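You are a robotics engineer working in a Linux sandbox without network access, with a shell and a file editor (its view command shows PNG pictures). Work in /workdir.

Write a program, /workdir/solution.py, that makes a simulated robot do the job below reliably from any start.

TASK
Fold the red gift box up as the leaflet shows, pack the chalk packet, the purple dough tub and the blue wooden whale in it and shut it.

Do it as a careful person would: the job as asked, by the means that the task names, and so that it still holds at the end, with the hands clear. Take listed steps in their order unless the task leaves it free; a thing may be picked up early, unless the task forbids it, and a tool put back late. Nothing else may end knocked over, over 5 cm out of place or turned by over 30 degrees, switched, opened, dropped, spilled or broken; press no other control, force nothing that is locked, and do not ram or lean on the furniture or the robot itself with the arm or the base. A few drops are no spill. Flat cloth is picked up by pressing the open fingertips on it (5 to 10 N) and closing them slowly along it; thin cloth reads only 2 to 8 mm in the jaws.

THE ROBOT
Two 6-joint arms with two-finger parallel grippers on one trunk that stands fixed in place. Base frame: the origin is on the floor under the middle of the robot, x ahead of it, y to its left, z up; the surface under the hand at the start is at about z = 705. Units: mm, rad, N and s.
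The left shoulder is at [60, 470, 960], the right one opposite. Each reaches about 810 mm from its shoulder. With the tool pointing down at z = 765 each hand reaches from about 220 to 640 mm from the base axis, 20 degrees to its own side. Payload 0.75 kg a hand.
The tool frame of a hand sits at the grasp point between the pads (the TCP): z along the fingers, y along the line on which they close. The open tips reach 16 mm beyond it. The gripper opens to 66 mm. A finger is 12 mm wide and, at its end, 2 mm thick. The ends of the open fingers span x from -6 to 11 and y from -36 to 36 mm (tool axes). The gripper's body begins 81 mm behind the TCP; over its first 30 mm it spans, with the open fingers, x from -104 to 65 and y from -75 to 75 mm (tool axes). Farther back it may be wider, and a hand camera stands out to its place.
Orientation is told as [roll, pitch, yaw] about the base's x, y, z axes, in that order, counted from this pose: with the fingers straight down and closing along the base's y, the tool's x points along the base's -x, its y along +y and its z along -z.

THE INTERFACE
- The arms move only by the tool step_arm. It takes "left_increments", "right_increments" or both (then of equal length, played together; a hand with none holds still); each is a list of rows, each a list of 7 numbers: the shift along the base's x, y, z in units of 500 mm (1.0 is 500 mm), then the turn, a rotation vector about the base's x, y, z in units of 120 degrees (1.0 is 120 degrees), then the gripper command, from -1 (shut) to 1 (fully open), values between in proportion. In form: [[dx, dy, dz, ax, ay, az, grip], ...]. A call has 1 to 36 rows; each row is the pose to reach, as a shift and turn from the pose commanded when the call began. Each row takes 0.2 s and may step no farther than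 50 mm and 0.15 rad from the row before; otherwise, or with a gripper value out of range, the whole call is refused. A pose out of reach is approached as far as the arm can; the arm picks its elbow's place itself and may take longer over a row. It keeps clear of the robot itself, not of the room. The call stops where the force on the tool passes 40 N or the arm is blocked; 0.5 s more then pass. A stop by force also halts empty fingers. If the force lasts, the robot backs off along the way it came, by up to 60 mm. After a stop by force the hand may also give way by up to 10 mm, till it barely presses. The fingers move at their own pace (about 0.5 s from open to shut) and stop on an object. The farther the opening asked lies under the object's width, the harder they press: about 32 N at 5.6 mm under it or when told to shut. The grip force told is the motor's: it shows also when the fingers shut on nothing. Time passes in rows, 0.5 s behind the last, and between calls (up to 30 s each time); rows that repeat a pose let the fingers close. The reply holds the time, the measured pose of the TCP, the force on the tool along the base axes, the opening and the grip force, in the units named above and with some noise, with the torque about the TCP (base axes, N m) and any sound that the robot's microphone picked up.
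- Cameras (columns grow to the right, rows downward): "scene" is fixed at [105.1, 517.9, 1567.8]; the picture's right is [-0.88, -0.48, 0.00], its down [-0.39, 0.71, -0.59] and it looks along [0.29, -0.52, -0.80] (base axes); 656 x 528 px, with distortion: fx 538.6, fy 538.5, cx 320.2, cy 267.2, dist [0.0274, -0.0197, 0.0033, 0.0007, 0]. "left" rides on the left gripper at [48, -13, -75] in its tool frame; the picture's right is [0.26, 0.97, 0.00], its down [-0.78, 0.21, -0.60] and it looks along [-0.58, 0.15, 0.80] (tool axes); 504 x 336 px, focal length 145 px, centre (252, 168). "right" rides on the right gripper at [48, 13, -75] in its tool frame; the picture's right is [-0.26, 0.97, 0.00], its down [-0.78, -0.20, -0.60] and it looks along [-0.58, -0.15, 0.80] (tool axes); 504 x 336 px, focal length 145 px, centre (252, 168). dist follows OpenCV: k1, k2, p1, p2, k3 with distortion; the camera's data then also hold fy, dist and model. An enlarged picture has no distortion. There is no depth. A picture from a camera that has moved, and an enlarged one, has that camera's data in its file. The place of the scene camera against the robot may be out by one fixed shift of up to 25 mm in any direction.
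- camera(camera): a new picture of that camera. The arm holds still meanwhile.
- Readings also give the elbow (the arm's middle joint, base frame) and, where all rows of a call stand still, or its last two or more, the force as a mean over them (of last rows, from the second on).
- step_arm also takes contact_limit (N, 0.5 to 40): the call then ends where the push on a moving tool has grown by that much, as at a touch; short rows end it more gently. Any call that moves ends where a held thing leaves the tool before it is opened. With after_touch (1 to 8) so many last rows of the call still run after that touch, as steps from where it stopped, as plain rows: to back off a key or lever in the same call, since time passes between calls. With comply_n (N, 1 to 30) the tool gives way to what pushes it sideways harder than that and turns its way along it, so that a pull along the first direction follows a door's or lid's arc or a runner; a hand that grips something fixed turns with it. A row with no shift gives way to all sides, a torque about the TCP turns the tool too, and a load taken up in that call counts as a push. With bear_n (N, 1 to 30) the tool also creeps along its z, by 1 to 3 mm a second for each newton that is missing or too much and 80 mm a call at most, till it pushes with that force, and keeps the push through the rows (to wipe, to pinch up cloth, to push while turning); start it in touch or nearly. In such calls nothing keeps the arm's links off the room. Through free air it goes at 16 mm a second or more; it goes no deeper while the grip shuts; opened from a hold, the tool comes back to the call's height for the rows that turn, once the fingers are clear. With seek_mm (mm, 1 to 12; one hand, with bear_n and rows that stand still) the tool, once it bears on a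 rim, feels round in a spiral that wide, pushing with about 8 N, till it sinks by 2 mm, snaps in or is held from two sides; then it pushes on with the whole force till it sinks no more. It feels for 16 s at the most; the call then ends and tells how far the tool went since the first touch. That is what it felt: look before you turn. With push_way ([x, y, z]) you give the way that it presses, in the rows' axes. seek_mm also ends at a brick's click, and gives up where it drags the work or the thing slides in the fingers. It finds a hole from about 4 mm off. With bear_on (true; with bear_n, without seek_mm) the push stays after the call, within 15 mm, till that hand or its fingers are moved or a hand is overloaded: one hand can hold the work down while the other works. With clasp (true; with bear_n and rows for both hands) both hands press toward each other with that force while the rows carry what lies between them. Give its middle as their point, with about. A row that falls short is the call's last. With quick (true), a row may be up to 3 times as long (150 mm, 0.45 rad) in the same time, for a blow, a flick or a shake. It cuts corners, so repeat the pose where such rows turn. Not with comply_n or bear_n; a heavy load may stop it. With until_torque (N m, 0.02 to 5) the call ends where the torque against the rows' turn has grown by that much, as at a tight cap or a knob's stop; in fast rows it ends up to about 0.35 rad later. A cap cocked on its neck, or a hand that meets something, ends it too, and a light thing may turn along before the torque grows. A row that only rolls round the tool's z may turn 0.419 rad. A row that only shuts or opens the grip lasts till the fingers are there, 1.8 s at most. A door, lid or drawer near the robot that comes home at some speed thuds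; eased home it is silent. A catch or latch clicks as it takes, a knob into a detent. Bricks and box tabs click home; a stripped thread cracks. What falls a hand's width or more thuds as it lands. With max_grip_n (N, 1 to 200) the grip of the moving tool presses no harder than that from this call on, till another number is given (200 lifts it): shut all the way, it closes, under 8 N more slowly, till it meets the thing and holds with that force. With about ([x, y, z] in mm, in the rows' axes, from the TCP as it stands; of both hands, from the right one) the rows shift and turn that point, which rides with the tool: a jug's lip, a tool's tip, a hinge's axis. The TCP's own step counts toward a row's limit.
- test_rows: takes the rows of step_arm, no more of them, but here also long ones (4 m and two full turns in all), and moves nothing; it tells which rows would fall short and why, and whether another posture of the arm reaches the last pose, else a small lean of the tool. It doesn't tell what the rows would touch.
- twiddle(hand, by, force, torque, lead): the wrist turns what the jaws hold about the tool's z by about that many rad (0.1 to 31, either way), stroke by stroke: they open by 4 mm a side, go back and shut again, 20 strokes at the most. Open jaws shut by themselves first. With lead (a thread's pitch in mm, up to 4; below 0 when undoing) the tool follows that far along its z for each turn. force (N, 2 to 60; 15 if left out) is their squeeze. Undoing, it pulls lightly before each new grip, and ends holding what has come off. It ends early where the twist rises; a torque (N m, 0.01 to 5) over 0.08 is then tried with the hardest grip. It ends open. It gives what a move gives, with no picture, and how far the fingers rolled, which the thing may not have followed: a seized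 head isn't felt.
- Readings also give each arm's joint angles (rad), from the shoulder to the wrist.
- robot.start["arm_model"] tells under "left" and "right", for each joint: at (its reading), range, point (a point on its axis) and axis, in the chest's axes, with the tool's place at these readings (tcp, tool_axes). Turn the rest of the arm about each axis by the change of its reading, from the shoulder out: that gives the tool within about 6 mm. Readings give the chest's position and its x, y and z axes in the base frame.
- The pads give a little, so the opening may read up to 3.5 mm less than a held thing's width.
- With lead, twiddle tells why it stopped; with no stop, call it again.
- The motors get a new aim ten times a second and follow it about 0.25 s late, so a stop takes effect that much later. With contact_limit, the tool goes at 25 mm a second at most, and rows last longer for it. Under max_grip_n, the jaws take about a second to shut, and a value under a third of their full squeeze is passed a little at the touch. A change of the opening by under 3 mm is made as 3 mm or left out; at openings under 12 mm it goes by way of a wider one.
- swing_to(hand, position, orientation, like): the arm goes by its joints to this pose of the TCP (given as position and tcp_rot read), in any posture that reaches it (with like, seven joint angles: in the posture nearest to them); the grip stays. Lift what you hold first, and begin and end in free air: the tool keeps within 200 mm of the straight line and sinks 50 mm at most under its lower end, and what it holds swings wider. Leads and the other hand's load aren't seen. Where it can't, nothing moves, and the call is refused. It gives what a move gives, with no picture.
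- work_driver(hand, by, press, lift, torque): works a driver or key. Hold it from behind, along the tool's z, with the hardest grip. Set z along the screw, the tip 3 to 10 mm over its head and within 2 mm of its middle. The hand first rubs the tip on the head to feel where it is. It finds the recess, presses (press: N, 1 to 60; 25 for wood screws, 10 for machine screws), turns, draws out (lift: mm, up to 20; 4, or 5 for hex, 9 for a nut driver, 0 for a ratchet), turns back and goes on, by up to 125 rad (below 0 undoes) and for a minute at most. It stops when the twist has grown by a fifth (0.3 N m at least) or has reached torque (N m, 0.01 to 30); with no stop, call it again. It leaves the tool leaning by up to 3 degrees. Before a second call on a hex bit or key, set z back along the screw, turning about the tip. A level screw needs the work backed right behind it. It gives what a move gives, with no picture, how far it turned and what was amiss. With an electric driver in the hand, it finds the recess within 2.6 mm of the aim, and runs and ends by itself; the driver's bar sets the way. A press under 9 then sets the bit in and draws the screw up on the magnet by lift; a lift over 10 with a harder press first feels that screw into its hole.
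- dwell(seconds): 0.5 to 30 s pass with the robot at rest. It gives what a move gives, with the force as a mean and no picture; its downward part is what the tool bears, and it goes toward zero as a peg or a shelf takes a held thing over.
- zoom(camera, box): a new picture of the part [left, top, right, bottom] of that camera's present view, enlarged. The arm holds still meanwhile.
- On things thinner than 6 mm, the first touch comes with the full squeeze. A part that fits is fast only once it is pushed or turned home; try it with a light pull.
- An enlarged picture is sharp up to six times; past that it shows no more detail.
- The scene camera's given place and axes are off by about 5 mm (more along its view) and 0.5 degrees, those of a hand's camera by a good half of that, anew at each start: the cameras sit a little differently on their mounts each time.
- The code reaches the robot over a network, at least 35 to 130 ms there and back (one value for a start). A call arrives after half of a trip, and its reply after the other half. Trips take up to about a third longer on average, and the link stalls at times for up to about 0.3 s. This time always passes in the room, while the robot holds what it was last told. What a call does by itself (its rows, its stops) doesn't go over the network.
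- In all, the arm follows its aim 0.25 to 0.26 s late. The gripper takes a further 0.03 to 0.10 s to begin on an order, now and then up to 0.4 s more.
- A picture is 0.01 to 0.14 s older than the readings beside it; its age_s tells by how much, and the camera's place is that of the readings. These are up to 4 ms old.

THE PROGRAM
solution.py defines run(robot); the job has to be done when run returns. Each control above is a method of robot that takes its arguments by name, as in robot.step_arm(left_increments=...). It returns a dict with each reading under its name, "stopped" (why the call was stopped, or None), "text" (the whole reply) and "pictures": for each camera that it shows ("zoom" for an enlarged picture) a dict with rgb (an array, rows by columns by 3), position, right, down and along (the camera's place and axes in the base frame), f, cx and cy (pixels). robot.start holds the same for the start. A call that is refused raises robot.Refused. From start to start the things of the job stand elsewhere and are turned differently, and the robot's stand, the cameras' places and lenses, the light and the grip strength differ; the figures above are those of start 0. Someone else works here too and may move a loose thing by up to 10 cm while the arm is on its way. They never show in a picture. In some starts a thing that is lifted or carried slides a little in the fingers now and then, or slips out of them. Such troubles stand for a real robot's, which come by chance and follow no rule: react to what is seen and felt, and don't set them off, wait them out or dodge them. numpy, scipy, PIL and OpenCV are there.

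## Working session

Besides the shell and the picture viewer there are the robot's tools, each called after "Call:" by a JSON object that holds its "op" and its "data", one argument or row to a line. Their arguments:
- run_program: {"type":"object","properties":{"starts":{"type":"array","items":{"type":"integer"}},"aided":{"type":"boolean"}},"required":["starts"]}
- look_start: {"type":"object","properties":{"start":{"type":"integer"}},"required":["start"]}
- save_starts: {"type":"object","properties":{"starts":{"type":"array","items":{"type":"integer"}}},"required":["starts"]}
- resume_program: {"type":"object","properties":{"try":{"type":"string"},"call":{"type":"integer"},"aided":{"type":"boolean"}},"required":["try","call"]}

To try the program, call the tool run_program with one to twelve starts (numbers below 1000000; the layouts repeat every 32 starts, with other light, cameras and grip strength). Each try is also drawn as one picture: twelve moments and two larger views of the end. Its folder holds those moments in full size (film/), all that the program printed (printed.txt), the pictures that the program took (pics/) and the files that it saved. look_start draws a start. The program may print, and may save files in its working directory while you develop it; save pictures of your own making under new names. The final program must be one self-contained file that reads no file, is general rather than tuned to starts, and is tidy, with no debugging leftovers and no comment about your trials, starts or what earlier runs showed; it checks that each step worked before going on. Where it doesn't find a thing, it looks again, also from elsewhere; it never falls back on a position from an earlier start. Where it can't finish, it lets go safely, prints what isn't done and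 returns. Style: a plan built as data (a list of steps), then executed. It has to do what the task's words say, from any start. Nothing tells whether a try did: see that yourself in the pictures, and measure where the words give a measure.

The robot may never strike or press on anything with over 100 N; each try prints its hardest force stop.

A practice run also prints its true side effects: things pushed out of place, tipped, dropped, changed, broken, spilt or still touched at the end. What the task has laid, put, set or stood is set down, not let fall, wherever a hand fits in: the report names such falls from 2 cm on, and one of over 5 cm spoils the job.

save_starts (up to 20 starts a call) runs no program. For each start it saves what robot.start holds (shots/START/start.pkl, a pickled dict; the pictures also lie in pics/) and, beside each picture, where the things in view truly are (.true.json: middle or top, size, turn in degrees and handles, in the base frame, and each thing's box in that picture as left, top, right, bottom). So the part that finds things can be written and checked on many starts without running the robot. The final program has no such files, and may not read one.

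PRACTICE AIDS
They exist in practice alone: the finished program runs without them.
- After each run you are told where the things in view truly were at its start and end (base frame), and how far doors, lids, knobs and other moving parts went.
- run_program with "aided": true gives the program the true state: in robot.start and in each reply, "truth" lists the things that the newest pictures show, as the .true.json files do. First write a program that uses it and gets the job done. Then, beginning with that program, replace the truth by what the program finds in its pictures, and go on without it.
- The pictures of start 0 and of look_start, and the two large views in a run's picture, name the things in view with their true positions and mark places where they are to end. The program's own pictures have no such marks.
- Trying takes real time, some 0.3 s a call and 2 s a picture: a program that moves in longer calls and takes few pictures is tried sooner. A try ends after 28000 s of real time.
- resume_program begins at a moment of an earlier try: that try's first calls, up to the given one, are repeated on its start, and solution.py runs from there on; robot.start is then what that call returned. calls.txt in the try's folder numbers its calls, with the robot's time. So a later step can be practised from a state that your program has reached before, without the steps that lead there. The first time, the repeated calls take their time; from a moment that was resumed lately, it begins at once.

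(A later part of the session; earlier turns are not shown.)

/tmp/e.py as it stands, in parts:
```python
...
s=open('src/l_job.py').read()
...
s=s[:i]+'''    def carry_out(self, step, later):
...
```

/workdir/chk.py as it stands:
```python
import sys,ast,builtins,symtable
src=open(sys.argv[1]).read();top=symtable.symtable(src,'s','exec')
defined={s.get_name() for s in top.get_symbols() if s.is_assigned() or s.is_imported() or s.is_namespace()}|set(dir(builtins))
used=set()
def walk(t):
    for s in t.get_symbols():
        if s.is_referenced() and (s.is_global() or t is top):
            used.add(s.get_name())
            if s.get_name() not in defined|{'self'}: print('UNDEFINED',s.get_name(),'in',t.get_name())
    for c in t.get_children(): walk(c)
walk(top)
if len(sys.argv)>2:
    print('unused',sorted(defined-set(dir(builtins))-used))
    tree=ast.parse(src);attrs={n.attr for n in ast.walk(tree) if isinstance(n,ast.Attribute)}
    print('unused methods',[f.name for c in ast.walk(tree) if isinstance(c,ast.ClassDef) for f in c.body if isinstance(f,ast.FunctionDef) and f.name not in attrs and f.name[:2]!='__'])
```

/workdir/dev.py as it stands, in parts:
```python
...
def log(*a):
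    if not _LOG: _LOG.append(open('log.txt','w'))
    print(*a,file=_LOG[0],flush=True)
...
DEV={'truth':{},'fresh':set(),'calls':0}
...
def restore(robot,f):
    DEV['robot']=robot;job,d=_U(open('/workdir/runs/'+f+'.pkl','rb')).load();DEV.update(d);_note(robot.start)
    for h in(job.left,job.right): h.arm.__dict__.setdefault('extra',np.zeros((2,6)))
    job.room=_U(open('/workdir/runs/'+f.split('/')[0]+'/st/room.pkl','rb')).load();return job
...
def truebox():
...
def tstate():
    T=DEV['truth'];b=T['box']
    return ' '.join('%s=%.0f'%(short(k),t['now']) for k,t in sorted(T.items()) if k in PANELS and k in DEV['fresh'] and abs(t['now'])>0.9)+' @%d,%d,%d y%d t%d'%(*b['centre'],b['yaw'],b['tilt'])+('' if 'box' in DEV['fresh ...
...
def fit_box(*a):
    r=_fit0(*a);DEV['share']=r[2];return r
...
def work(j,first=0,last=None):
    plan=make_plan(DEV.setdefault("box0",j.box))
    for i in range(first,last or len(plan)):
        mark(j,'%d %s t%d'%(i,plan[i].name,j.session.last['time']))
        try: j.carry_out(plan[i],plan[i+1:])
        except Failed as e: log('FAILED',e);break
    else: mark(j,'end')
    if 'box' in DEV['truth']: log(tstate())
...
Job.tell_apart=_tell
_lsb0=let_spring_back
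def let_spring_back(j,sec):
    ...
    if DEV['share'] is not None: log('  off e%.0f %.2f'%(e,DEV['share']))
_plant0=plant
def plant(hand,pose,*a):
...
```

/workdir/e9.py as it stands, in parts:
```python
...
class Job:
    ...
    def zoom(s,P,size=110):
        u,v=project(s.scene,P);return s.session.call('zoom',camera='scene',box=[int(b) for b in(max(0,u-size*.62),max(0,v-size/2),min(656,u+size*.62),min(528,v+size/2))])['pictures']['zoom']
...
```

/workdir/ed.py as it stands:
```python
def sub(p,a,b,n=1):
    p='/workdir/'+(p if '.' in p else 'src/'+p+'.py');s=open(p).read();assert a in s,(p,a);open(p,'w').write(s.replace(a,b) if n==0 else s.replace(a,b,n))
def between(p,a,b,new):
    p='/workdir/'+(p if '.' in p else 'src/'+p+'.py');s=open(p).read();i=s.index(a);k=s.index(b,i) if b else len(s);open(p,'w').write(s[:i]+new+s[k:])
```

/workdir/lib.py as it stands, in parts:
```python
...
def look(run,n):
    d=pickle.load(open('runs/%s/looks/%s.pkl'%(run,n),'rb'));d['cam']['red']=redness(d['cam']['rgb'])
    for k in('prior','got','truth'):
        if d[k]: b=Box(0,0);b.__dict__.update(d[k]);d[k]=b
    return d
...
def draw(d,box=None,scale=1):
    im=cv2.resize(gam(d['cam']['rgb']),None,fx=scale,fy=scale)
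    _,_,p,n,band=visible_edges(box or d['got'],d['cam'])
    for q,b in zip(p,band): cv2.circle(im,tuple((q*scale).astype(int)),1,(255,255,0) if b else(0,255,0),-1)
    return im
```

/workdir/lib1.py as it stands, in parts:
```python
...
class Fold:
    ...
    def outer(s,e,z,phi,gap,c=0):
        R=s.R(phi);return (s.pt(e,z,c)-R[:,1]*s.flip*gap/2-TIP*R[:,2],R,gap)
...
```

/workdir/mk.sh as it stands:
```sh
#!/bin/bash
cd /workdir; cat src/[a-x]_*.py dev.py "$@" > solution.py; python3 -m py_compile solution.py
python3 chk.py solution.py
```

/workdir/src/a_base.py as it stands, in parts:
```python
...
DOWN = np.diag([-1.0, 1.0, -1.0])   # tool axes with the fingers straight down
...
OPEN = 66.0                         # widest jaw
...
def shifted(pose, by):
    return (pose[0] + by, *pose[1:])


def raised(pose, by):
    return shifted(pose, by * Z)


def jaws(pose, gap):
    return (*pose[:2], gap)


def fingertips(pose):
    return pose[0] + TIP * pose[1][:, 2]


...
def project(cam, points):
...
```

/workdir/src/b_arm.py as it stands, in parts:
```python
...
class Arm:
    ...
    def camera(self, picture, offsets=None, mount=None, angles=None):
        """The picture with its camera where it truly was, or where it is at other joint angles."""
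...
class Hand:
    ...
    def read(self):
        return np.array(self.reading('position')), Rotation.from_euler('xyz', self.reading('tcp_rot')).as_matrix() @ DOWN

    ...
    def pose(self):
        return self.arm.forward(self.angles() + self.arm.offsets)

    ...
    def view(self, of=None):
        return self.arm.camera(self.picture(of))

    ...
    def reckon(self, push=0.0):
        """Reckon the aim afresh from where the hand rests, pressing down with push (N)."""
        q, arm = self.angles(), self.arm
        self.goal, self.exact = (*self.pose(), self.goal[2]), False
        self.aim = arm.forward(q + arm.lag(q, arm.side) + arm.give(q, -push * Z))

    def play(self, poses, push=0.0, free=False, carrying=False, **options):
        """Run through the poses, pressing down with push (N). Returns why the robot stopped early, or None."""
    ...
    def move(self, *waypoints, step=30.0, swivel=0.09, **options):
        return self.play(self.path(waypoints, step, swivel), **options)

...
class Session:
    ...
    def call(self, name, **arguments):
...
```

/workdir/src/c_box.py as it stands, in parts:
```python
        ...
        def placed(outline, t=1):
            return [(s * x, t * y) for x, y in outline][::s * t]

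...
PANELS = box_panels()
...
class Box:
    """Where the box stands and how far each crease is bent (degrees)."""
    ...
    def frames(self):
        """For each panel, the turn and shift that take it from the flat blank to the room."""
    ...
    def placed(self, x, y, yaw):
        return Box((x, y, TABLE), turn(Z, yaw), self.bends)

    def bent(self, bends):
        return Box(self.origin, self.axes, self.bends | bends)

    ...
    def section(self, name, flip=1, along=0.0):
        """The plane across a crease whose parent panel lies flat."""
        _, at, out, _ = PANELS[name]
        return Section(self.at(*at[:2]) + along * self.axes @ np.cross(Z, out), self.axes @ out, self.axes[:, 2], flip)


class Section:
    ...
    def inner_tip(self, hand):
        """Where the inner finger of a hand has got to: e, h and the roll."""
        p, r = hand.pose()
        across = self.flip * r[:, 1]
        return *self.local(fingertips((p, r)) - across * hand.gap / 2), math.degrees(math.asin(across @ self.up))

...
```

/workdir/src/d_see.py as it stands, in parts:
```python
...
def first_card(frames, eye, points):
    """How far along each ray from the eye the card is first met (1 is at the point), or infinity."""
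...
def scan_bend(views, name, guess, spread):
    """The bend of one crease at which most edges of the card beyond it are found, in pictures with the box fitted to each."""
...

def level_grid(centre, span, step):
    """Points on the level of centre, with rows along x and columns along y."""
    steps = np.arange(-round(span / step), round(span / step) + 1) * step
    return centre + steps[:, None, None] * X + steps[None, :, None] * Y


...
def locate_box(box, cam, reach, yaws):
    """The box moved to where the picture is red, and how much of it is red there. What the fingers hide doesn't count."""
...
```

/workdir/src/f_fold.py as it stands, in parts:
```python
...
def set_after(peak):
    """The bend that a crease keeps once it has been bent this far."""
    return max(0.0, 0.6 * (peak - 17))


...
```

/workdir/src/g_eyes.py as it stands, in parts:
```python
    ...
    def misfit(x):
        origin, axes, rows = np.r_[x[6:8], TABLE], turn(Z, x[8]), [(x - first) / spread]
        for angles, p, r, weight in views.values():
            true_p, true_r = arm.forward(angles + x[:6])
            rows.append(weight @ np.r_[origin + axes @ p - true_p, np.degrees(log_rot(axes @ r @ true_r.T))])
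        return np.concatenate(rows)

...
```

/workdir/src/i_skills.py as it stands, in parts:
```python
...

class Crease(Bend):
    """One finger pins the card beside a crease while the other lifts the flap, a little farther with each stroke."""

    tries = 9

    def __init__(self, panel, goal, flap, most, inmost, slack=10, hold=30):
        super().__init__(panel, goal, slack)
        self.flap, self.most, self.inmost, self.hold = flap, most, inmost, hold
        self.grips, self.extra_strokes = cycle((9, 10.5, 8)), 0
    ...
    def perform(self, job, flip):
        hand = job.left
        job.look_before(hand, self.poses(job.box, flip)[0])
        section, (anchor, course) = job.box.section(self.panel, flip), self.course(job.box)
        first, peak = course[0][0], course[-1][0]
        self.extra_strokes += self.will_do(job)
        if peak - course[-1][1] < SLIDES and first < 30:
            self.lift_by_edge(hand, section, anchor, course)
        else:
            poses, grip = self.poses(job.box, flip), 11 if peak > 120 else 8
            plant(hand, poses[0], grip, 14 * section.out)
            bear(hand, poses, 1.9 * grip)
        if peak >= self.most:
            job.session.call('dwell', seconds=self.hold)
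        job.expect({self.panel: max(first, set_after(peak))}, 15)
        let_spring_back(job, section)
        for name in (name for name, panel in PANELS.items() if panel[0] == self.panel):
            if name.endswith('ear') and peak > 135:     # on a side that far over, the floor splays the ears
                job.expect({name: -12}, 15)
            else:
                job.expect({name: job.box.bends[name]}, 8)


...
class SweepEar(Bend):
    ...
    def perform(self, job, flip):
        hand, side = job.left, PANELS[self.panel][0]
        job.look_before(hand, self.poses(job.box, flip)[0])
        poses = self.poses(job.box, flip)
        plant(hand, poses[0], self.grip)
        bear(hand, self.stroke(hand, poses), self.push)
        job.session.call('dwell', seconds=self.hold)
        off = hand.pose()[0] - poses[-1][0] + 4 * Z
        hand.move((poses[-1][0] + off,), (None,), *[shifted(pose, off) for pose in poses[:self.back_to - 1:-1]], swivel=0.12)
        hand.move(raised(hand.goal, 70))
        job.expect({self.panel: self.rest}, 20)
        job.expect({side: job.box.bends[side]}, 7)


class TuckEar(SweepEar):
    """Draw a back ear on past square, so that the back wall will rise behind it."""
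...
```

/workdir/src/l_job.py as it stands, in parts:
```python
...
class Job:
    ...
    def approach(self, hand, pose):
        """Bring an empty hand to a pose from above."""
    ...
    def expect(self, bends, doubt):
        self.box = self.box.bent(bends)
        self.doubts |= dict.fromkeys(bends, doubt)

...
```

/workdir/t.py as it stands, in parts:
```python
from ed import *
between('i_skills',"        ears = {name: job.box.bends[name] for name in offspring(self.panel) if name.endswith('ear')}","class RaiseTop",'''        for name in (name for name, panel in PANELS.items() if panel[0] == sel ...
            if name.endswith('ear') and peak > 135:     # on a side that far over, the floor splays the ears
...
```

```bash
cd /workdir; python3 - <<'E'
from ed import *
sub('d_see','''def level_grid(centre, span, step):''','''def misfit(box, cam):
    """The share of a picture that is red where the box isn't, or not red where it is."""
    rows, columns = 8 * np.array(np.nonzero(~cam['hidden'][::8, ::8]))
    rays = cam['along'] + (np.outer(columns - cam['cx'], cam['right']) + np.outer(rows - cam['cy'], cam['down'])) / cam['f']
    return np.mean(np.isfinite(first_card(box.frames(), cam['position'], cam['position'] + rays)) != (cam['red'][rows, columns] > 0.2))


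def level_grid(centre, span, step):''')
E
cat > r.py <<'E'
def scene(j,tag):
    c=DEV['robot'].camera(camera='scene')['pictures']['scene'];p=project(c,fingertips(j.left.pose()));DEV['calls']+=1
    b=[int(v) for v in (max(0,p[0]-70),max(0,p[1]-56),p[0]+70,p[1]+56)]
    r=j.session.call('zoom',camera='scene',box=b);cv2.imwrite('z_%s.png'%tag,gam(r['pictures']['zoom']['rgb']))
def gam(a,g=.6): return ((a/255.)**g*255).astype('u1')[...,::-1].copy()
def let_spring_back(job, section):
    hand = job.left
    e, h, roll = section.inner_tip(hand)
    log('tip',e,h,roll,hand.gap,truebox().section('front wall').inner_tip(hand))
    gaps = np.linspace(hand.gap, OPEN, 2 + int((OPEN - hand.gap) / 9))
    rolls = np.linspace(roll, max(roll - 15, 15), len(gaps))
    hand.play([jaws(section.pose(e, h + 3, *at), told) for *at, told in
               zip([roll, roll, *rolls, rolls[-1]], [gaps[0], gaps[0], *gaps, OPEN], [hand.goal[2]] * 3 + [*gaps])])
    log(tstate())
    for roll in (3, -15, -25):
        hand.move(section.pose(e, h + 5, min(roll + 20, rolls[-1]), OPEN), section.pose(e - 1, h + 7 - roll * 1.1, roll, OPEN))
        log(roll,tstate(),section.inner_tip(hand))
        hand.move(raised(hand.goal, 70))
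        cam=hand.view();m=[misfit(Box(job.box.origin+k*Z,job.box.axes,job.box.bends),cam) for k in (0,35,70)]
        log('misfit',*np.round(m,2).tolist(),fit_box(job.box, cam, [6, 6, 2, 0.3, 0.3, 2], job.doubts)[2],tstate())
        if m[0]<m[2]: return
        scene(job,str(roll))
def run(robot):
    j=restore(robot,'150_start103/st/430'); work(j,8,9)
E
./mk.sh r.py
```

```text
(no output)
```

Call:
{"op": "resume_program", "data": {
  "try": "150_start103",
  "call": 430,
  "aided": true
}}

```text
start 103: the program ran to its end; ended at 1075 s after 36 calls; force stops 0; side effects: none; picture: runs/151_start103/film.png
truly, at the start (base frame, mm): red gift box middle [395.0, 219.0, 706.0], turned 160.0 degrees; chalk packet middle [467.0, -232.0, 720.0], turned -94.0 degrees; red gift box inside top [395.0, 217.0, 708.0], turned 160.0 degrees; purple dough tub middle [381.0, -228.0, 725.0], turned -99.0 degrees; blue wooden whale middle [301.0, -200.0, 720.0], turned -107.0 degrees; tray of presents middle [383.0, -218.0, 712.0], turned -99.0 degrees; red gift box back wall middle [361.0, 122.0, 706.0], turned to -0.0 degrees (shut 90.0, open 0.0); red gift box right back ear middle [251.0, 162.0, 706.0], turned to 0.0 degrees (shut 90.0, open 0.0); red gift box right side middle [285.0, 258.0, 706.0], turned to 0.0 degrees (shut 90.0, open 0.0); red gift box lid middle [328.0, 31.0, 706.0], turned to 0.0 degrees (shut 90.0, open 0.0); red gift box right lid wing middle [227.0, 64.0, 706.0], turned to 0.0 degrees (shut 90.0, open 0.0); blue cylinder block middle [608.0, -193.0, 724.0], turned -73.0 degrees; red gift box left back ear middle [471.0, 83.0, 706.0], turned to 0.0 degrees (shut 90.0, open 0.0); red gift box lid flap middle [297.0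, -56.0, 706.0], turned to 0.0 degrees (shut 90.0, open 0.0); green hexagon block middle [608.0, -299.0, 724.0], turned -39.0 degrees; yellow triangle block middle [635.0, -243.0, 724.0], turned -56.0 degrees
truly, at the end (base frame, mm): red gift box middle [417.0, 199.0, 706.0], turned -167.0 degrees; chalk packet middle [467.0, -232.0, 720.0], turned -94.0 degrees; red gift box inside top [418.0, 198.0, 708.0], turned -167.0 degrees; purple dough tub middle [381.0, -228.0, 725.0], turned -99.0 degrees; blue wooden whale middle [301.0, -200.0, 720.0], turned -107.0 degrees; red gift box inner wall middle [398.0, 286.0, 767.0], turned to 39.6 degrees (shut 90.0, open 0.0); red gift box wall top middle [394.0, 306.0, 749.0], turned to 52.9 degrees (shut 90.0, open 0.0); red gift box right front ear middle [333.0, 256.0, 739.0], turned to 87.8 degrees (shut 90.0, open 0.0); red gift box left front ear middle [472.0, 288.0, 740.0], turned to 87.6 degrees (shut 90.0, open 0.0); red gift box front wall middle [397.0, 290.0, 726.0], turned to 49.2 degrees (shut 90.0, open 0.0); glockenspiel mallet middle [512.0, -470.0, 713.0], turned -90.0 degrees; red gift box right side middle [321.0, 178.0, 731.0], turned to 74.6 degrees (shut 90.0, open 0.0); red gift box left side middle [515.0, 221.0, 731.0], turned to 70.1 degrees (shut 90.0, open 0.0); sponge middle [535.0, -685.0, 721.0]; toy glockenspiel middle [600.0, -470.0, 718.0], turned -90.0 degrees; red gift box right back ear middle [365.0, 106.0, 738.0], turned to 76.9 degrees (shut 90.0, open 0.0)
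truly, parts that move: red gift box back wall turns from 90 (shut) to 0 (open) degrees: -0 at the start, -0.2 to 0.3 on the way, 0.1 at the end; red gift box right back ear turns from 90 (shut) to 0 (open) degrees: 0 at the start, -48.7 to 143.4 on the way, 76.9 at the end; red gift box right side turns from 90 (shut) to 0 (open) degrees: 0 at the start, 0 to 153 on the way, 74.6 at the end; red gift box lid turns from 90 (shut) to 0 (open) degrees: 0 at the start, -0.3 to 0.2 on the way, -0.1 at the end; red gift box right lid wing turns from 90 (shut) to 0 (open) degrees: 0 at the start, 0 to 0.1 on the way, 0.1 at the end; red gift box left back ear turns from 90 (shut) to 0 (open) degrees: 0 at the start, -13.6 to 131.4 on the way, 69.5 at the end; red gift box lid flap turns from 90 (shut) to 0 (open) degrees: 0 at the start, 0 to 0 on the way, 0 at the end; red gift box left side turns from 90 (shut) to 0 (open) degrees: 0 at the start, 0 to 141.2 on the way, 70.1 at the end
```

```bash
cd /workdir; cat runs/151_start103/log.txt | cut -c1-220; ls runs/151_start103
```

```text
== mark 430 8 fold the front wall t972
 try 1 ease 1.3 1.0 55.0
  l 433 0.76  412,205/-168 [-1 -7 -1] wt=49/57 iw=54/44 ls=67/72 
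tip -0.4590632006022485 7.0528396499079085 48.332539225355106 51.1 (np.float64(-3.755194978086927), np.float64(6.282189493689884), 48.20161258478923)
fw=24 iw=42 lbe=70 lfe=76 ls=70 rbe=77 rfe=79 rs=74 wt=66 @415,206,706 y-168 t0
3 fw=24 iw=42 lbe=70 lfe=76 ls=70 rbe=77 rfe=79 rs=74 wt=66 @415,206,706 y-168 t0 (np.float64(0.0005803960118456723), np.float64(11.747804957676328), 3.419518999845991)
misfit 0.04 0.07 0.13 1.0 fw=24 iw=42 lbe=70 lfe=76 ls=70 rbe=77 rfe=79 rs=74 wt=66 @415,206,706 y-168 t0
  S 447 0.95  412,204/-168 [-2 -2  0] fw=24/24 wt=58/66 iw=54/42 
 try 1 ease 1.2 25.0 85.0
  l 450 0.99  413,202/-168 [-1 -4  0] wt=55/66 iw=54/42 
tip -9.884482945630204 5.730309188274843 48.146141036183984 29.8 (np.float64(-8.538465373605888), np.float64(6.09194082085105), 48.07669028676179)
  call 457 step_arm row 1 the held thing left the tool; C=M 
fw=58 iw=40 lbe=70 lfe=88 ls=70 rbe=77 rfe=88 rs=75 wt=53 @420,190,706 y-167 t0
3 fw=50 iw=40 lbe=70 lfe=88 ls=70 rbe=77 rfe=88 rs=75 wt=53 @420,190,707 y-167 t0 (np.float64(-15.23384347045925), np.float64(14.611087606276847), 2.2561656623622426)
misfit 0.04 0.09 0.17 0.9421487603305785 fw=49 iw=40 lbe=70 lfe=88 ls=70 rbe=77 rfe=88 rs=75 wt=53 @417,199,706 y-167 t0
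  S 466 0.98  414,196/-168 [-3 -2  0] fw=49/49 wt=39/53 iw=54/40 rfe=76/88 lfe=71/88 
== mark 466 end
fw=49 iw=40 lfe=88 ls=70 rbe=77 rfe=88 rs=75 wt=53 @417,199,706 y-167 t0
calls.txt
film
film.png
log.txt
looks
pics
printed.txt
solution.py
st
```

```bash
cd /workdir; cat > r.py <<'E'
def gam(a,g=.6): return ((a/255.)**g*255).astype('u1')[...,::-1].copy()
def run(robot):
    j=restore(robot,'150_start103/st/430')
    j.session.last=robot.start
    h=j.left;h.reckon()
    j.box=j.box.placed(413,201,-168).bent({'front wall':41,'wall top':54,'inner wall':54})
    sec=j.box.section('front wall',1)
    log(tstate(),sec.inner_tip(h),DEV['truth']['box'])
    cam=h.view();log([round(misfit(Box(j.box.origin+k*Z,j.box.axes,j.box.bends),cam),2) for k in (0,35,70)])
    r=j.right;tip=fingertips(h.pose())
    j.approach(r,(np.array([400,-150,950.]),DOWN))
    c=robot.camera(camera='scene')['pictures']['scene'];p=project(c,tip)
    b=[int(v) for v in (max(0,p[0]-80),max(0,p[1]-64),p[0]+80,p[1]+64)]
    z=robot.zoom(camera='scene',box=b);cv2.imwrite('z.png',gam(z['pictures']['zoom']['rgb']))
    cv2.imwrite('h.png',gam(cam['rgb']))
    for k in('box','front wall','inner wall','wall top'): log(k,DEV['truth'][k])
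    log(tip)
E
./mk.sh r.py
```

```text
(no output)
```

Call:
{"op": "resume_program", "data": {
  "try": "150_start103",
  "call": 463,
  "aided": true
}}

```text
start 103: the program ran to its end; ended at 1072 s after 5 calls; force stops 0; side effects: none; picture: runs/152_start103/film.png
truly, at the start (base frame, mm): red gift box middle [395.0, 219.0, 706.0], turned 160.0 degrees; chalk packet middle [467.0, -232.0, 720.0], turned -94.0 degrees; red gift box inside top [395.0, 217.0, 708.0], turned 160.0 degrees; purple dough tub middle [381.0, -228.0, 725.0], turned -99.0 degrees; blue wooden whale middle [301.0, -200.0, 720.0], turned -107.0 degrees; tray of presents middle [383.0, -218.0, 712.0], turned -99.0 degrees; red gift box back wall middle [361.0, 122.0, 706.0], turned to -0.0 degrees (shut 90.0, open 0.0); red gift box right back ear middle [251.0, 162.0, 706.0], turned to 0.0 degrees (shut 90.0, open 0.0); red gift box right side middle [285.0, 258.0, 706.0], turned to 0.0 degrees (shut 90.0, open 0.0); red gift box lid middle [328.0, 31.0, 706.0], turned to 0.0 degrees (shut 90.0, open 0.0); red gift box right lid wing middle [227.0, 64.0, 706.0], turned to 0.0 degrees (shut 90.0, open 0.0); blue cylinder block middle [608.0, -193.0, 724.0], turned -73.0 degrees; red gift box left back ear middle [471.0, 83.0, 706.0], turned to 0.0 degrees (shut 90.0, open 0.0); red gift box lid flap middle [297.0, -56.0, 706.0], turned to 0.0 degrees (shut 90.0, open 0.0); green hexagon block middle [608.0, -299.0, 724.0], turned -39.0 degrees; yellow triangle block middle [635.0, -243.0, 724.0], turned -56.0 degrees
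truly, at the end (base frame, mm): red gift box middle [415.0, 209.0, 706.0], turned -167.0 degrees; chalk packet middle [467.0, -232.0, 720.0], turned -94.0 degrees; red gift box inside top [415.0, 208.0, 708.0], turned -167.0 degrees; purple dough tub middle [381.0, -228.0, 725.0], turned -99.0 degrees; blue wooden whale middle [301.0, -200.0, 720.0], turned -107.0 degrees; red gift box inner wall middle [396.0, 294.0, 767.0], turned to 40.1 degrees (shut 90.0, open 0.0); red gift box wall top middle [392.0, 314.0, 750.0], turned to 53.3 degrees (shut 90.0, open 0.0); red gift box front wall middle [395.0, 300.0, 726.0], turned to 51.1 degrees (shut 90.0, open 0.0); red gift box left front ear middle [471.0, 297.0, 741.0], turned to 89.1 degrees (shut 90.0, open 0.0); red gift box right front ear middle [331.0, 266.0, 739.0], turned to 89.2 degrees (shut 90.0, open 0.0); red gift box left side middle [514.0, 231.0, 730.0], turned to 68.3 degrees (shut 90.0, open 0.0); red gift box right side middle [319.0, 188.0, 731.0], turned to 74.1 degrees (shut 90.0, open 0.0); red gift box right back ear middle [362.0, 116.0, 739.0], turned to 77.0 degrees (shut 90.0, open 0.0); red gift box left back ear middle [507.0, 145.0, 740.0], turned to 69.6 degrees (shut 90.0, open 0.0); red gift box back wall middle [437.0, 109.0, 707.0], turned to 0.2 degrees (shut 90.0, open 0.0); tray of presents middle [383.0, -218.0, 712.0], turned -99.0 degrees
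truly, parts that move: red gift box back wall turns from 90 (shut) to 0 (open) degrees: -0 at the start, -0 to 0.2 on the way, 0.2 at the end; red gift box right back ear turns from 90 (shut) to 0 (open) degrees: 0 at the start, 0 to 77.1 on the way, 77 at the end; red gift box right side turns from 90 (shut) to 0 (open) degrees: 0 at the start, 0 to 79.1 on the way, 74.1 at the end; red gift box lid turns from 90 (shut) to 0 (open) degrees: 0 at the start, 0 to 0 on the way, 0 at the end; red gift box right lid wing turns from 90 (shut) to 0 (open) degrees: 0 at the start, 0 to 0 on the way, 0 at the end; red gift box left back ear turns from 90 (shut) to 0 (open) degrees: 0 at the start, 0 to 69.8 on the way, 69.6 at the end; red gift box lid flap turns from 90 (shut) to 0 (open) degrees: 0 at the start, 0 to 0 on the way, 0 at the end; red gift box inner wall turns from 90 (shut) to 0 (open) degrees: 43.7 at the start, 32.1 to 43.7 on the way, 40.1 at the end
```

```bash
cd /workdir; cut -c1-420 runs/152_start103/log.txt; python3 - <<'E'
import cv2,numpy as np
a=cv2.imread('runs/152_start103/z.png');b=cv2.imread('runs/152_start103/h.png')
cv2.imwrite('v.png',np.hstack([cv2.resize(a,(560,448)),cv2.resize(b,(672,448))]))
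E
```

```text
fw=52 iw=40 lbe=70 lfe=89 ls=68 rbe=77 rfe=89 rs=74 wt=53 @415,207,758 y-167 t10 (np.float64(-12.795861183666293), np.float64(84.69035223742753), 2.195409893588161) {'name': 'red gift box', 'centre': [415.0, 207.0, 758.0], 'size': [183.0, 153.0, 3.0], 'yaw': -167.0, 'tilt': 10, 'foot_top_z': [743.0, 773.0]}
[np.float64(0.09), np.float64(0.05), np.float64(0.07)]
box {'name': 'red gift box', 'centre': [415.0, 209.0, 706.0], 'size': [183.0, 153.0, 3.0], 'yaw': -167.0, 'tilt': 0, 'foot_top_z': [705.0, 708.0]}
front wall {'name': 'red gift box front wall', 'centre': [395.0, 300.0, 726.0], 'moves': 'turns', 'axis': [0.98, 0.22, 0.0], 'pivot': [399.0, 284.0, 706.0], 'now': 51.1, 'shut_open': [90.0, 0.0]}
inner wall {'name': 'red gift box inner wall', 'centre': [396.0, 294.0, 767.0], 'handles': [[399.0, 280.0, 777.0]], 'moves': 'turns', 'axis': [0.98, 0.22, 0.0], 'pivot': [392.0, 314.0, 753.0], 'now': 40.1, 'shut_open': [90.0, 0.0]}
wall top {'name': 'red gift box wall top', 'centre': [392.0, 314.0, 750.0], 'moves': 'turns', 'axis': [0.98, 0.22, 0.0], 'pivot': [392.0, 315.0, 746.0], 'now': 53.3, 'shut_open': [90.0, 0.0]}
[397.  296.  791.2]
```

View /workdir/v.png

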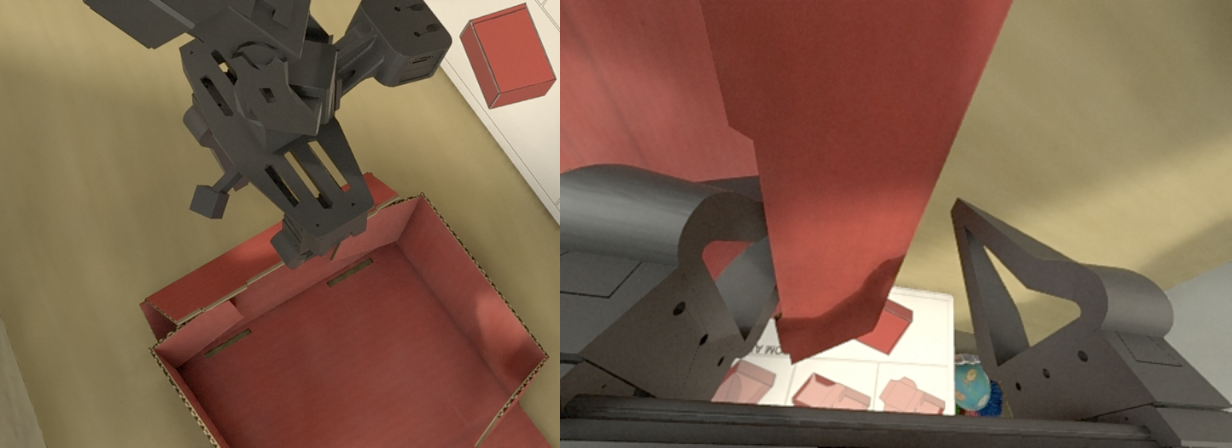

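```bash
cd /workdir; python3 - <<'E'
from ed import *
between('i_skills','def let_spring_back','class Crease','''def lift_off(job, ways):
    """Take the left hand off the card, by one way out after another, till the box is seen to stay on the table."""
    hand = job.left
    for way in ways:
        hand.move(*way, swivel=0.12)
        hand.move(raised(hand.goal, 70))
        cam, hanging = hand.view(), Box(job.box.origin + 50 * Z, job.box.axes, job.box.bends)
        share = fit_box(job.box, cam, [6, 6, 2, 0.3, 0.3, 2], job.doubts)[2]
        if share > 0.75 or share > 0.35 and misfit(job.box, cam) < misfit(hanging, cam):
            return


def let_spring_back(job, section, overhang=False):
    """Ease the jaws open round a flap and lift them off it. From under an overhang they back out inward."""
    hand = job.left
    e, h, roll = section.inner_tip(hand)
    gaps = np.linspace(hand.gap, OPEN, 2 + int((OPEN - hand.gap) / 9))
    rolls = np.linspace(roll, max(roll - 15, 15), len(gaps))
    hand.play([jaws(section.pose(e, h + 3, *at), told) for *at, told in
               zip([roll, roll, *rolls, rolls[-1]], [gaps[0], gaps[0], *gaps, OPEN], [hand.goal[2]] * 3 + [*gaps])])
    # The card may cling to a fingertip that is near the crease. Rolling the hand back pries it off.
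    ways = [[(e, h + 5, min(roll + 20, rolls[-1])), (e - 1, h + 7 - roll * 1.1, roll)] for roll in (3, -15, -25)]
    if overhang or e < -14:
        ways.insert(0, [(e, h + 23, rolls[-1]), (e - 24, h + 30, rolls[-1])] if overhang else [(e, h + 3, rolls[-1])])
    lift_off(job, [[section.pose(*at, OPEN) for at in way] for way in ways])


''')
sub('i_skills','''        job.expect({self.panel: max(first, set_after(peak))}, 15)
        let_spring_back(job, section)
        for name in (name for name, panel in PANELS.items() if panel[0] == self.panel):
            if name.endswith('ear') and peak > 135:     # on a side that far over, the floor splays the ears
                job.expect({name: -12}, 15)
            else:
                job.expect({name: job.box.bends[name]}, 8)
''','''        job.expect({self.panel: max(first, set_after(peak))}, 15)
        for name in (name for name, panel in PANELS.items() if panel[0] == self.panel):
            if name.endswith('ear') and peak > 135:     # on a side that far over, the floor splays the ears
                job.expect({name: -12}, 15)
            else:
                job.expect({name: job.box.bends[name]}, 8)
        let_spring_back(job, section, self.panel == 'front wall' and peak > 65)
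''')
sub('i_skills','''        off = hand.pose()[0] - poses[-1][0] + 4 * Z
        hand.move((poses[-1][0] + off,), (None,), *[shifted(pose, off) for pose in poses[:self.back_to - 1:-1]], swivel=0.12)
        hand.move(raised(hand.goal, 70))
        job.expect({self.panel: self.rest}, 20)
        job.expect({side: job.box.bends[side]}, 7)
''','''        job.expect({self.panel: self.rest}, 20)
        job.expect({side: job.box.bends[side]}, 7)
        poses = [shifted(pose, hand.pose()[0] - poses[-1][0] + 4 * Z) for pose in poses]
        lift_off(job, [poses[-1:] * 2 + poses[:self.back_to - 1:-1], poses[self.back_to::-1]])
''')
between('dev.py','_lsb0=let_spring_back','_plant0=plant','''_mis0=misfit
def misfit(box,cam):
    r=_mis0(box,cam);DEV.setdefault('mis',[]).append(round(float(r),2));return r
_lo0=lift_off
def lift_off(j,ways):
    for i,way in enumerate(ways):
        DEV['mis']=[];_lo0(j,[way]);m=DEV['mis'];s=DEV['share'];ok=s>0.75 or s>0.35 and m[0]<=m[1];T=DEV['truth'].get('box')
        up=T and 'box' in DEV['fresh'] and T['centre'][2]>712
        if s<0.8 or i or up: log('  off',DEV['calls'],i,'%.2f'%s,m,'' if ok else 'HANGS',T and 'z%d t%d'%(T['centre'][2],T['tilt']))
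        if ok: return
''')
E
cat odd.sh; cat > r.py <<'E'
def run(robot):
    j=restore(robot,'150_start103/st/430'); work(j,8,12)
E
./mk.sh r.py
```

```text
#!/bin/bash
# odd.sh RUN : only the steps in which something unusual happened
./brief.sh $1 | sed 's/{off [^}]*} //g; s/{told 0[^}]*} //g; s/ ~//g; s/{pk[^}]*} //g; s/{miss [4-7]} //g; s/\[[0-9]* \[.the left wrist[^]]*\]\] //g; s/{inspect [0-9]* \([0-9.]* [0-9.]*\)[^}]* \(True\|False\)[^}]*}/{insp \1 \2}/g' | awk '/^####/||/ end /||/MISHAP|FAILED|REJ|TILT|thud| N\]|told|False|PRINTED|reach|leant|f-/||gsub(/\|/,"|")>5||gsub(/>/,">")>2' | cut -c1-${2:-300}
```

Call:
{"op": "resume_program", "data": {
  "try": "150_start103",
  "call": 430,
  "aided": true
}}

```text
start 103: the program ran to its end; ended at 1185 s after 111 calls; force stops 0; side effects: none; picture: runs/153_start103/film.png
truly, at the start (base frame, mm): red gift box middle [395.0, 219.0, 706.0], turned 160.0 degrees; chalk packet middle [467.0, -232.0, 720.0], turned -94.0 degrees; red gift box inside top [395.0, 217.0, 708.0], turned 160.0 degrees; purple dough tub middle [381.0, -228.0, 725.0], turned -99.0 degrees; blue wooden whale middle [301.0, -200.0, 720.0], turned -107.0 degrees; tray of presents middle [383.0, -218.0, 712.0], turned -99.0 degrees; red gift box back wall middle [361.0, 122.0, 706.0], turned to -0.0 degrees (shut 90.0, open 0.0); red gift box right back ear middle [251.0, 162.0, 706.0], turned to 0.0 degrees (shut 90.0, open 0.0); red gift box right side middle [285.0, 258.0, 706.0], turned to 0.0 degrees (shut 90.0, open 0.0); red gift box lid middle [328.0, 31.0, 706.0], turned to 0.0 degrees (shut 90.0, open 0.0); red gift box right lid wing middle [227.0, 64.0, 706.0], turned to 0.0 degrees (shut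 90.0, open 0.0); blue cylinder block middle [608.0, -193.0, 724.0], turned -73.0 degrees; red gift box left back ear middle [471.0, 83.0, 706.0], turned to 0.0 degrees (shut 90.0, open 0.0); red gift box lid flap middle [297.0, -56.0, 706.0], turned to 0.0 degrees (shut 90.0, open 0.0); green hexagon block middle [608.0, -299.0, 724.0], turned -39.0 degrees; yellow triangle block middle [635.0, -243.0, 724.0], turned -56.0 degrees
truly, at the end (base frame, mm): red gift box middle [420.0, 181.0, 707.0], turned -167.0 degrees; chalk packet middle [467.0, -233.0, 720.0], turned -94.0 degrees; red gift box inside top [421.0, 179.0, 708.0], turned -167.0 degrees; purple dough tub middle [381.0, -229.0, 725.0], turned -99.0 degrees; blue wooden whale middle [301.0, -200.0, 720.0], turned -108.0 degrees; red gift box right back ear middle [377.0, 89.0, 731.0], turned to 76.9 degrees (shut 90.0, open 0.0); red gift box wall top middle [404.0, 252.0, 757.0], turned to 93.8 degrees (shut 90.0, open 0.0); red gift box right side middle [332.0, 160.0, 732.0], turned to 91.1 degrees (shut 90.0, open 0.0); red gift box left back ear middle [502.0, 114.0, 732.0], turned to 69.5 degrees (shut 90.0, open 0.0); glockenspiel mallet middle [512.0, -470.0, 713.0], turned -90.0 degrees; red gift box back wall middle [443.0, 81.0, 707.0], turned to -0.0 degrees (shut 90.0, open 0.0); red gift box left side middle [510.0, 201.0, 732.0], turned to 89.7 degrees (shut 90.0, open 0.0); red gift box inner wall middle [405.0, 249.0, 732.0], turned to 85.3 degrees (shut 90.0, open 0.0); red gift box right front ear middle [344.0, 238.0, 731.0], turned to 89.6 degrees (shut 90.0, open 0.0); red gift box front wall middle [403.0, 256.0, 732.0], turned to 89.5 degrees (shut 90.0, open 0.0); red gift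 box lid middle [465.0, -13.0, 706.0], turned to 0.0 degrees (shut 90.0, open 0.0)
truly, parts that move: red gift box back wall turns from 90 (shut) to 0 (open) degrees: -0 at the start, -0 to 2.4 on the way, -0 at the end; red gift box right back ear turns from 90 (shut) to 0 (open) degrees: 0 at the start, 0 to 77.1 on the way, 76.9 at the end; red gift box right side turns from 90 (shut) to 0 (open) degrees: 0 at the start, 0 to 92 on the way, 91.1 at the end; red gift box lid turns from 90 (shut) to 0 (open) degrees: 0 at the start, 0 to 0 on the way, 0 at the end; red gift box right lid wing turns from 90 (shut) to 0 (open) degrees: 0 at the start, 0 to 0.2 on the way, 0.2 at the end; red gift box left back ear turns from 90 (shut) to 0 (open) degrees: 0 at the start, 0 to 69.8 on the way, 69.5 at the end; red gift box lid flap turns from 90 (shut) to 0 (open) degrees: 0 at the start, 0 to 0.1 on the way, 0.1 at the end; red gift box inner wall turns from 90 (shut) to 0 (open) degrees: 43.7 at the start, 33.2 to 107.9 on the way, 85.3 at the end
```

```bash
cd /workdir; cut -c1-200 runs/153_start103/log.txt; grep -n "def lift_off" -A12 src/i_skills.py
```

```text
== mark 430 8 fold the front wall t972
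 try 1 ease 1.3 1.0 55.0
  l 433 0.77  412,205/-168 [-1 -7  0] wt=49/57 iw=54/44 ls=66/72 
  S 447 0.96  413,203/-168 [-2 -3  0] fw=25/26 wt=56/66 iw=54/41 
 try 1 ease 1.2 26.0 83.0
  l 451 0.98  413,201/-168 [-1 -5  1] wt=54/66 iw=54/41 lfe=73/78 
  call 457 step_arm row 23 the held thing left the tool; C=M 
  S 466 0.91  418,182/-168 [-3 -3  0] fw=50/52 wt=36/54 iw=54/40 rfe=76/82 ls=68/74 lfe=73/80 
== mark 466 9 fold the left side t1059
 try -1 ease 1.3 68.0 97.0
  l 470 0.96  418,181/-168 [-3 -4 -1] wt=39/54 iw=54/40 rfe=76/82 lfe=72/80 
  S 483 0.99  418,180/-167 [-1 -3 -1] wt=39/54 iw=54/40 rfe=76/82 ls=85/84 lfe=72/83 lbe=70/70 
== mark 483 10 fold the right side t1084
 try 1 ease 1.9 77.0 97.0
  l 487 0.99  419,177/-167 [ 0 -6  0] wt=39/54 iw=54/40 rfe=75/82 lfe=72/83 
  S 500 0.92  419,179/-167 [-2 -3 -1] wt=39/54 iw=54/40 rs=95/92 rfe=75/88 rbe=77/77 lfe=72/82 
== mark 500 11 roll the front wall over the ears and click it home t1108
 try (1, 210, 30) ease 0.8
  miss 4
  l 509 1.00  419,178/-167 [-2 -4  0] wt=40/54 iw=54/40 rfe=75/88 lfe=72/82 
  call 521 step_arm None ['heard: click, click']
  S 528 0.99  421,178/-168 [ 1 -2  0] 
 try (1, 210, 30) ease 0.8
  l 531 0.99  421,176/-167 [ 1 -4  2] 
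  S 541 0.96  421,179/-168 [ 1 -2  0] wt=85/94 iw=95/85 
== mark 541 end
fw=90 iw=85 lbe=70 lfe=90 ls=90 rbe=77 rfe=90 rs=91 wt=94 @420,181,707 y-167 t0
53:def lift_off(job, ways):
54-    """Take the left hand off the card, by one way out after another, till the box is seen to stay on the table."""
55-    hand = job.left
56-    for way in ways:
57-        hand.move(*way, swivel=0.12)
58-        hand.move(raised(hand.goal, 70))
59-        cam, hanging = hand.view(), Box(job.box.origin + 50 * Z, job.box.axes, job.box.bends)
60-        share = fit_box(job.box, cam, [6, 6, 2, 0.3, 0.3, 2], job.doubts)[2]
61-        if share > 0.75 or share > 0.35 and misfit(job.box, cam) < misfit(hanging, cam):
62-            return
63-
64-
65-def let_spring_back(job, section, overhang=False):
```

```bash
cd /workdir; grep -n "7 fold the wall top" -A48 runs/150_start124/log.txt | cut -c1-170 | head -60; cat x_trace.py x_rtrace.py x_peak.py full.py
```

```text
89:== mark 374 7 fold the wall top t730
90- try 1 ease 2.8
91-  l 377 0.98  356,397/176 [-1  7  0] 
92-  pk 29,81 g5 r16
93-  off e-8 0.71
94-  S 391 0.98  353,388/175 [-3  6  0] wt=16/16 
95- try 1 ease 2.8
96-  l 394 0.97  355,388/175 [-1  7  0] 
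97-  pk 46,68 g5 r18
98-  off e-8 0.74
99-  S 408 0.88  353,378/175 [-3  5  0] wt=53/25 
100-  S 411 0.65 REJECT 353,378/175 [-3  5  0] wt=53/25 
101- try 1 ease 2.8
102-  l 414 0.64 REJECT 353,378/175 [-3  5  0] wt=53/25 
103-  S 414 0.67  357,396/176 [ 2 23 -1] wt=45/25 rs=77/82 rfe=94/76 rbe=77/77 ls=77/74 lfe=81/71 lbe=72/71 
104-  pk 28,61 g6 r-5
105-  S 423 0.88  354,385/175 [-2  9  1] wt=83/26 rs=81/82 rfe=87/76 rbe=74/? ls=77/74 lfe=80/71 lbe=72/? 
106- try 1 ease 2.8
107-  l 426 0.56 REJECT 354,385/175 [-2  9  0] wt=83/26 rfe=87/76 ls=77/74 lfe=80/71 lbe=72/71 
108-  S 426 0.67  358,401/175 [ 2 25  0] wt=90/26 rs=77/82 rfe=98/76 rbe=74/77 ls=77/74 lfe=80/71 lbe=72/71 
109-  pk 16,72 g5 r-5
110-  S 437 0.85  356,389/175 [-2  9  2] wt=84/24 rs=82/82 rfe=90/76 rbe=73/? ls=78/74 lfe=82/71 lbe=72/? 
111- try 1 ease 2.9
112-  l 440 0.64 REJECT 356,389/175 [-2  9  0] wt=84/24 rfe=90/76 ls=78/74 lfe=82/71 lbe=72/71 
113-  S 440 0.74  361,407/175 [ 2 27  0] wt=93/24 rs=76/82 rfe=101/76 rbe=73/77 ls=78/74 lfe=82/71 lbe=72/71 
114-  pk 6,79 g2 r-5
115-  S 450 0.94  358,386/175 [-3  6  0] wt=15/14 rs=82/82 rfe=89/76 rbe=75/? ls=78/74 lfe=79/71 lbe=72/? 
116- try 1 ease 2.9
117-  l 453 0.97  360,387/175 [-1  7  0] ls=78/74 lfe=79/71 lbe=72/71 
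118-  call 460 step_arm row 15 passed its limit at 41 N  
119-  pk 78,35 g2 r20
120-  off e-3 0.98
121-  S 469 0.98  361,382/175 [-3  5 -1] wt=44/52 iw=52/42 ls=71/74 lfe=81/72 lbe=72/? 
122- try 1 ease 3.0
123-  l 472 0.96  364,382/175 [ 0  5 -1] wt=43/52 iw=52/42 lfe=81/72 lbe=72/71 
124-  pk 100,21 g3 r25
125-  off e-5 0.98
126-  S 488 0.98  362,378/175 [-3  5 -1] wt=43/51 iw=52/44 lfe=81/72 lbe=72/? 
127- try 1 ease 0.8
128-  l 491 0.95  365,379/175 [ 0  5 -1] wt=43/51 iw=52/44 lfe=81/72 lbe=72/71 
129-  pk 111,34 g3 r47
130-  off e-9 0.99
131-  S 507 0.97  363,373/175 [-3  4 -1] wt=47/59 iw=52/40 ls=69/74 lfe=82/72 lbe=72/? 
132-== mark 507 8 fold the front wall t1032
133- try 1 ease 2.7 1.0 55.0
134-  l 510 0.72  366,371/174 [ 0  2 -2] wt=46/59 iw=52/40 lfe=82/72 lbe=72/71 
135-  off e2 0.88
136-  S 526 0.96  364,371/175 [-2  5 -1] fw=24/22 wt=47/66 iw=52/35 lfe=83/72 lbe=72/? 
137- try 1 ease 2.7 25.0 82.0
def trace(j,names,section=None,pics=False):
    base=Session.call
    def call(s,name,**kw):
        r=base(s,name,**kw)
        if name in('step_arm','swing_to') and DEV.get('trace',1):
            h=j.left
            if fingertips(h.pose())[2]>705+70: return r
            sec=section or j.box.section('front wall');T=DEV['truth'];b=T['box']
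            p,R=h.pose();tip=sec.local(fingertips((p,R)))
            log(' ',DEV['calls'],name[:2],'tips',tip.round(),'in %.1f %.1f r%.0f'%sec.inner_tip(h),'gap %.1f sq %.0f'%(h.gap,h.squeeze),'F',np.round(h.reading('ft_force')),' '.join('%s=%.0f'%(short(k),T[k]['now']) for k in names if k in DEV['fresh']),'@%d,%d,%d t%d'%(*b['centre'],b['tilt']),'STOP'*bool(r['stopped']))
            if pics: base(s,'camera',camera='scene')
        return r
    Session.call=call
_perf0=RollIn.perform
def _perf(s,j,v):
    base=Session.call
    trace(j,('front wall','wall top','inner wall','left front ear','right front ear'))
    try: _perf0(s,j,v)
    finally: Session.call=base
RollIn.perform=_perf
_mv0=Hand.move
def _mv(h,*w,**o):
    if DEV.get('each') and len(w)>5:
        for x in w:
            st=_mv0(h,x,**o)
            if st: return st
    else: return _mv0(h,*w,**o)
Hand.move=_mv
_lsb1=let_spring_back
def let_spring_back(j,sec):
    T=DEV['truth']
    if 'wall top' in T and np.linalg.norm(sec.origin-j.box.section('wall top').origin)<3:
        log('  pk %.0f,%.0f g%.0f r%.0f'%(T['wall top']['now'],T['inner wall']['now'],j.left.gap,sec.inner_tip(j.left)[2]))
    _lsb1(j,sec)
def run(robot):
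    begin(robot);j=Job(robot)
    try: j.look_round()
    except Failed as e: log('FAILED',e);return
    work(j)
    j.let_go();j.park(j.left)
```

```bash
cd /workdir; cat > t.py <<'E'
exec(open('lib.py').read())
import glob
for run in sorted(glob.glob('runs/149_*')+glob.glob('runs/150_*')+glob.glob('runs/146_*')+glob.glob('runs/145_*')):
    run=run[5:];L=open('runs/'+run+'/log.txt').read().split('\n');on=False;prev=0;out=[];n=0
    for i,l in enumerate(L):
        if l.startswith('== mark'): on='7 fold the wall top' in l
        if on and l.startswith('  S ') and (L[i-1].startswith('  off') or L[i-1].startswith('  pk')):
            d=look(run,'%03d'%int(l.split()[1]));T=d['truth'].bends;n+=1
            tot=lambda b:b['wall top']+b['inner wall']
            res=[]
            for g in (48,48 if n>3 else min(48,prev+12)):
                box=locate_box(d['prior'].bent({'wall top':g}),d['cam'],40,d['prior'].yaw+np.arange(-10,11,5))[0]
                box=fit_box(box,d['cam'],[4,4,1,.2,.2,1.5],{o:3 for o in d['doubts'] if o!='wall top'})[0]
                box=box.bent({'wall top':scan_bend([(box,d['cam'])],'wall top',g,15)})
                box,_,s=fit_box(box,d['cam'],[4,4,2,.3,.3,1.5],d['doubts']);res.append(tot(box.bends)-tot(T))
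            prev=box.bends['wall top'];out.append('%.0f:%+.0f%+.0f'%(T['wall top'],*res))
    print(run,*out)
E
time python3 t.py
```

```text
145_start13 7:-5-5 25:-3-3 34:-1-2 55:-0-0 55:-0-0
145_start18
145_start20 12:-1-1 25:-0-0 41:+0+0 57:-1-1 54:-1-1
145_start34 18:-2-2 28:+27+28 42:+0+0 48:-0-0 75:-65-65
145_start5 30:+1+1 52:+0+0 54:+1+1 58:+0+0 64:+1+1 64:+1+1
145_start8 10:-0-0 28:+1+0 33:+1+1 46:+0+0 49:+1+1 52:-0-0
146_start10 27:-1-1 54:+1+1 61:+0+0 60:+1+1 63:+1+1
146_start13 23:+1+1 38:+0+0 46:+0+0 50:+0+0 55:+0+0
146_start18
146_start2
146_start31
146_start8 32:+1+1 49:+0+0 52:+0+0 61:-0-0
149_start14 35:+1-0 56:+0+0 58:+1+1 60:+0+0
149_start18 28:+1+0 50:+0+0 53:+1+1 58:+0+0
149_start2 25:-5-5 42:+0+0 50:-0-0 14:-5-5 62:-1-1
149_start23 28:+0+0 49:+1+1 57:+1+1 61:-0-0
149_start28 24:-2-4 46:+0+0 55:+0+0 58:-0-0
149_start31 30:+1+1 52:+0-0 54:+0+0 61:-0-0
150_start100 24:+1+1 38:+1+1 50:+0+0 58:+0+0
150_start103 26:+28+28 45:+1+1 48:+1+1 57:+1+1
150_start105 27:+0+0 48:+0+0 67:+0+0
150_start124 16:-0-0 25:+27+2 26:+57+30 24:+59+59 14:+0+0 52:+1+1 51:-0-0 59:-0-0
150_start96 30:-2-3 53:+1+1 62:+1+1
150_start97 31:+0+0 36:+1+1 51:+0+0 62:+0+0
real	1m12.122s
user	1m11.670s
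sys	0m0.432s
```

```bash
cd /workdir; cat > t.py <<'E'
exec(open('lib.py').read())
ims=[]
for run,n in (('150_start124','408'),('150_start124','411'),('150_start124','414'),('150_start124','423')):
    d=look(run,n);cam=d['cam'];print(n,d['doubts'])
    for g in (53,25):
        box=fit_box(d['prior'].bent({'wall top':g}),cam,[4,4,1,.2,.2,1.5],{o:3 for o in d['doubts'] if o!='wall top'})[0]
        b=scan_bend([(box,cam)],'wall top',g,15)
        box2,_,s=fit_box(box.bent({'wall top':b}),cam,[4,4,2,.3,.3,1.5],d['doubts']|{'wall top':15})
        print('  ',g,b,'%.0f %.2f'%(box2.bends['wall top'],s),(box-d['truth'] if 0 else box.origin-d['truth'].origin).round(),(box2.origin-d['truth'].origin).round(),'iw %.0f/%.0f'%(box2.bends['inner wall'],d['truth'].bends['inner wall']))
    ims.append(cv2.resize(draw(d,scale=2),(672,448)))
cv2.imwrite('v.png',np.vstack([np.hstack(ims[:2]),np.hstack(ims[2:])]))
E
python3 t.py
```

```text
408 {'left side': np.float64(2.5), 'left front ear': np.float64(2.5), 'left back ear': np.float64(2.5), 'right side': np.float64(2.5), 'right front ear': np.float64(2.5), 'right back ear': np.float64(2.5), 'wall top': 15}
   53 53 54 0.88 [-3.  5.  0.] [-3.  5. -0.] iw 52/52
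   25 28 28 0.96 [-3.  5.  0.] [-3.  5. -1.] iw 52/52
411 {'left side': np.float64(2.5), 'left front ear': np.float64(2.5), 'left back ear': np.float64(2.5), 'right side': np.float64(2.5), 'right front ear': np.float64(2.5), 'right back ear': np.float64(2.5), 'wall top': np.float64(5.652698804849581)}
   53 62 66 0.66 [-2. 15. -0.] [-3. 17. -1.] iw 52/52
   25 25 25 0.99 [-3.  6. -1.] [-3.  6. -1.] iw 52/52
414 {'left side': 10, 'left front ear': 10, 'left back ear': 10, 'right side': 10, 'right front ear': 10, 'right back ear': 10, 'wall top': 10}
   53 47 45 0.60 [ 2. 24. -0.] [ 2. 23. -1.] iw 52/52
   25 25 22 0.96 [-1.  8.  0.] [-1.  6. -0.] iw 52/52
423 {'left side': 8, 'left front ear': 8, 'left back ear': 8, 'right side': 8, 'right front ear': np.float64(5.749428269082292), 'right back ear': 8, 'wall top': 15}
   53 53 84 0.89 [-3.  5. -1.] [-2.  9.  1.] iw 52/52
   25 31 55 0.88 [-3.  3. -1.] [-3.  5. -1.] iw 52/52
```

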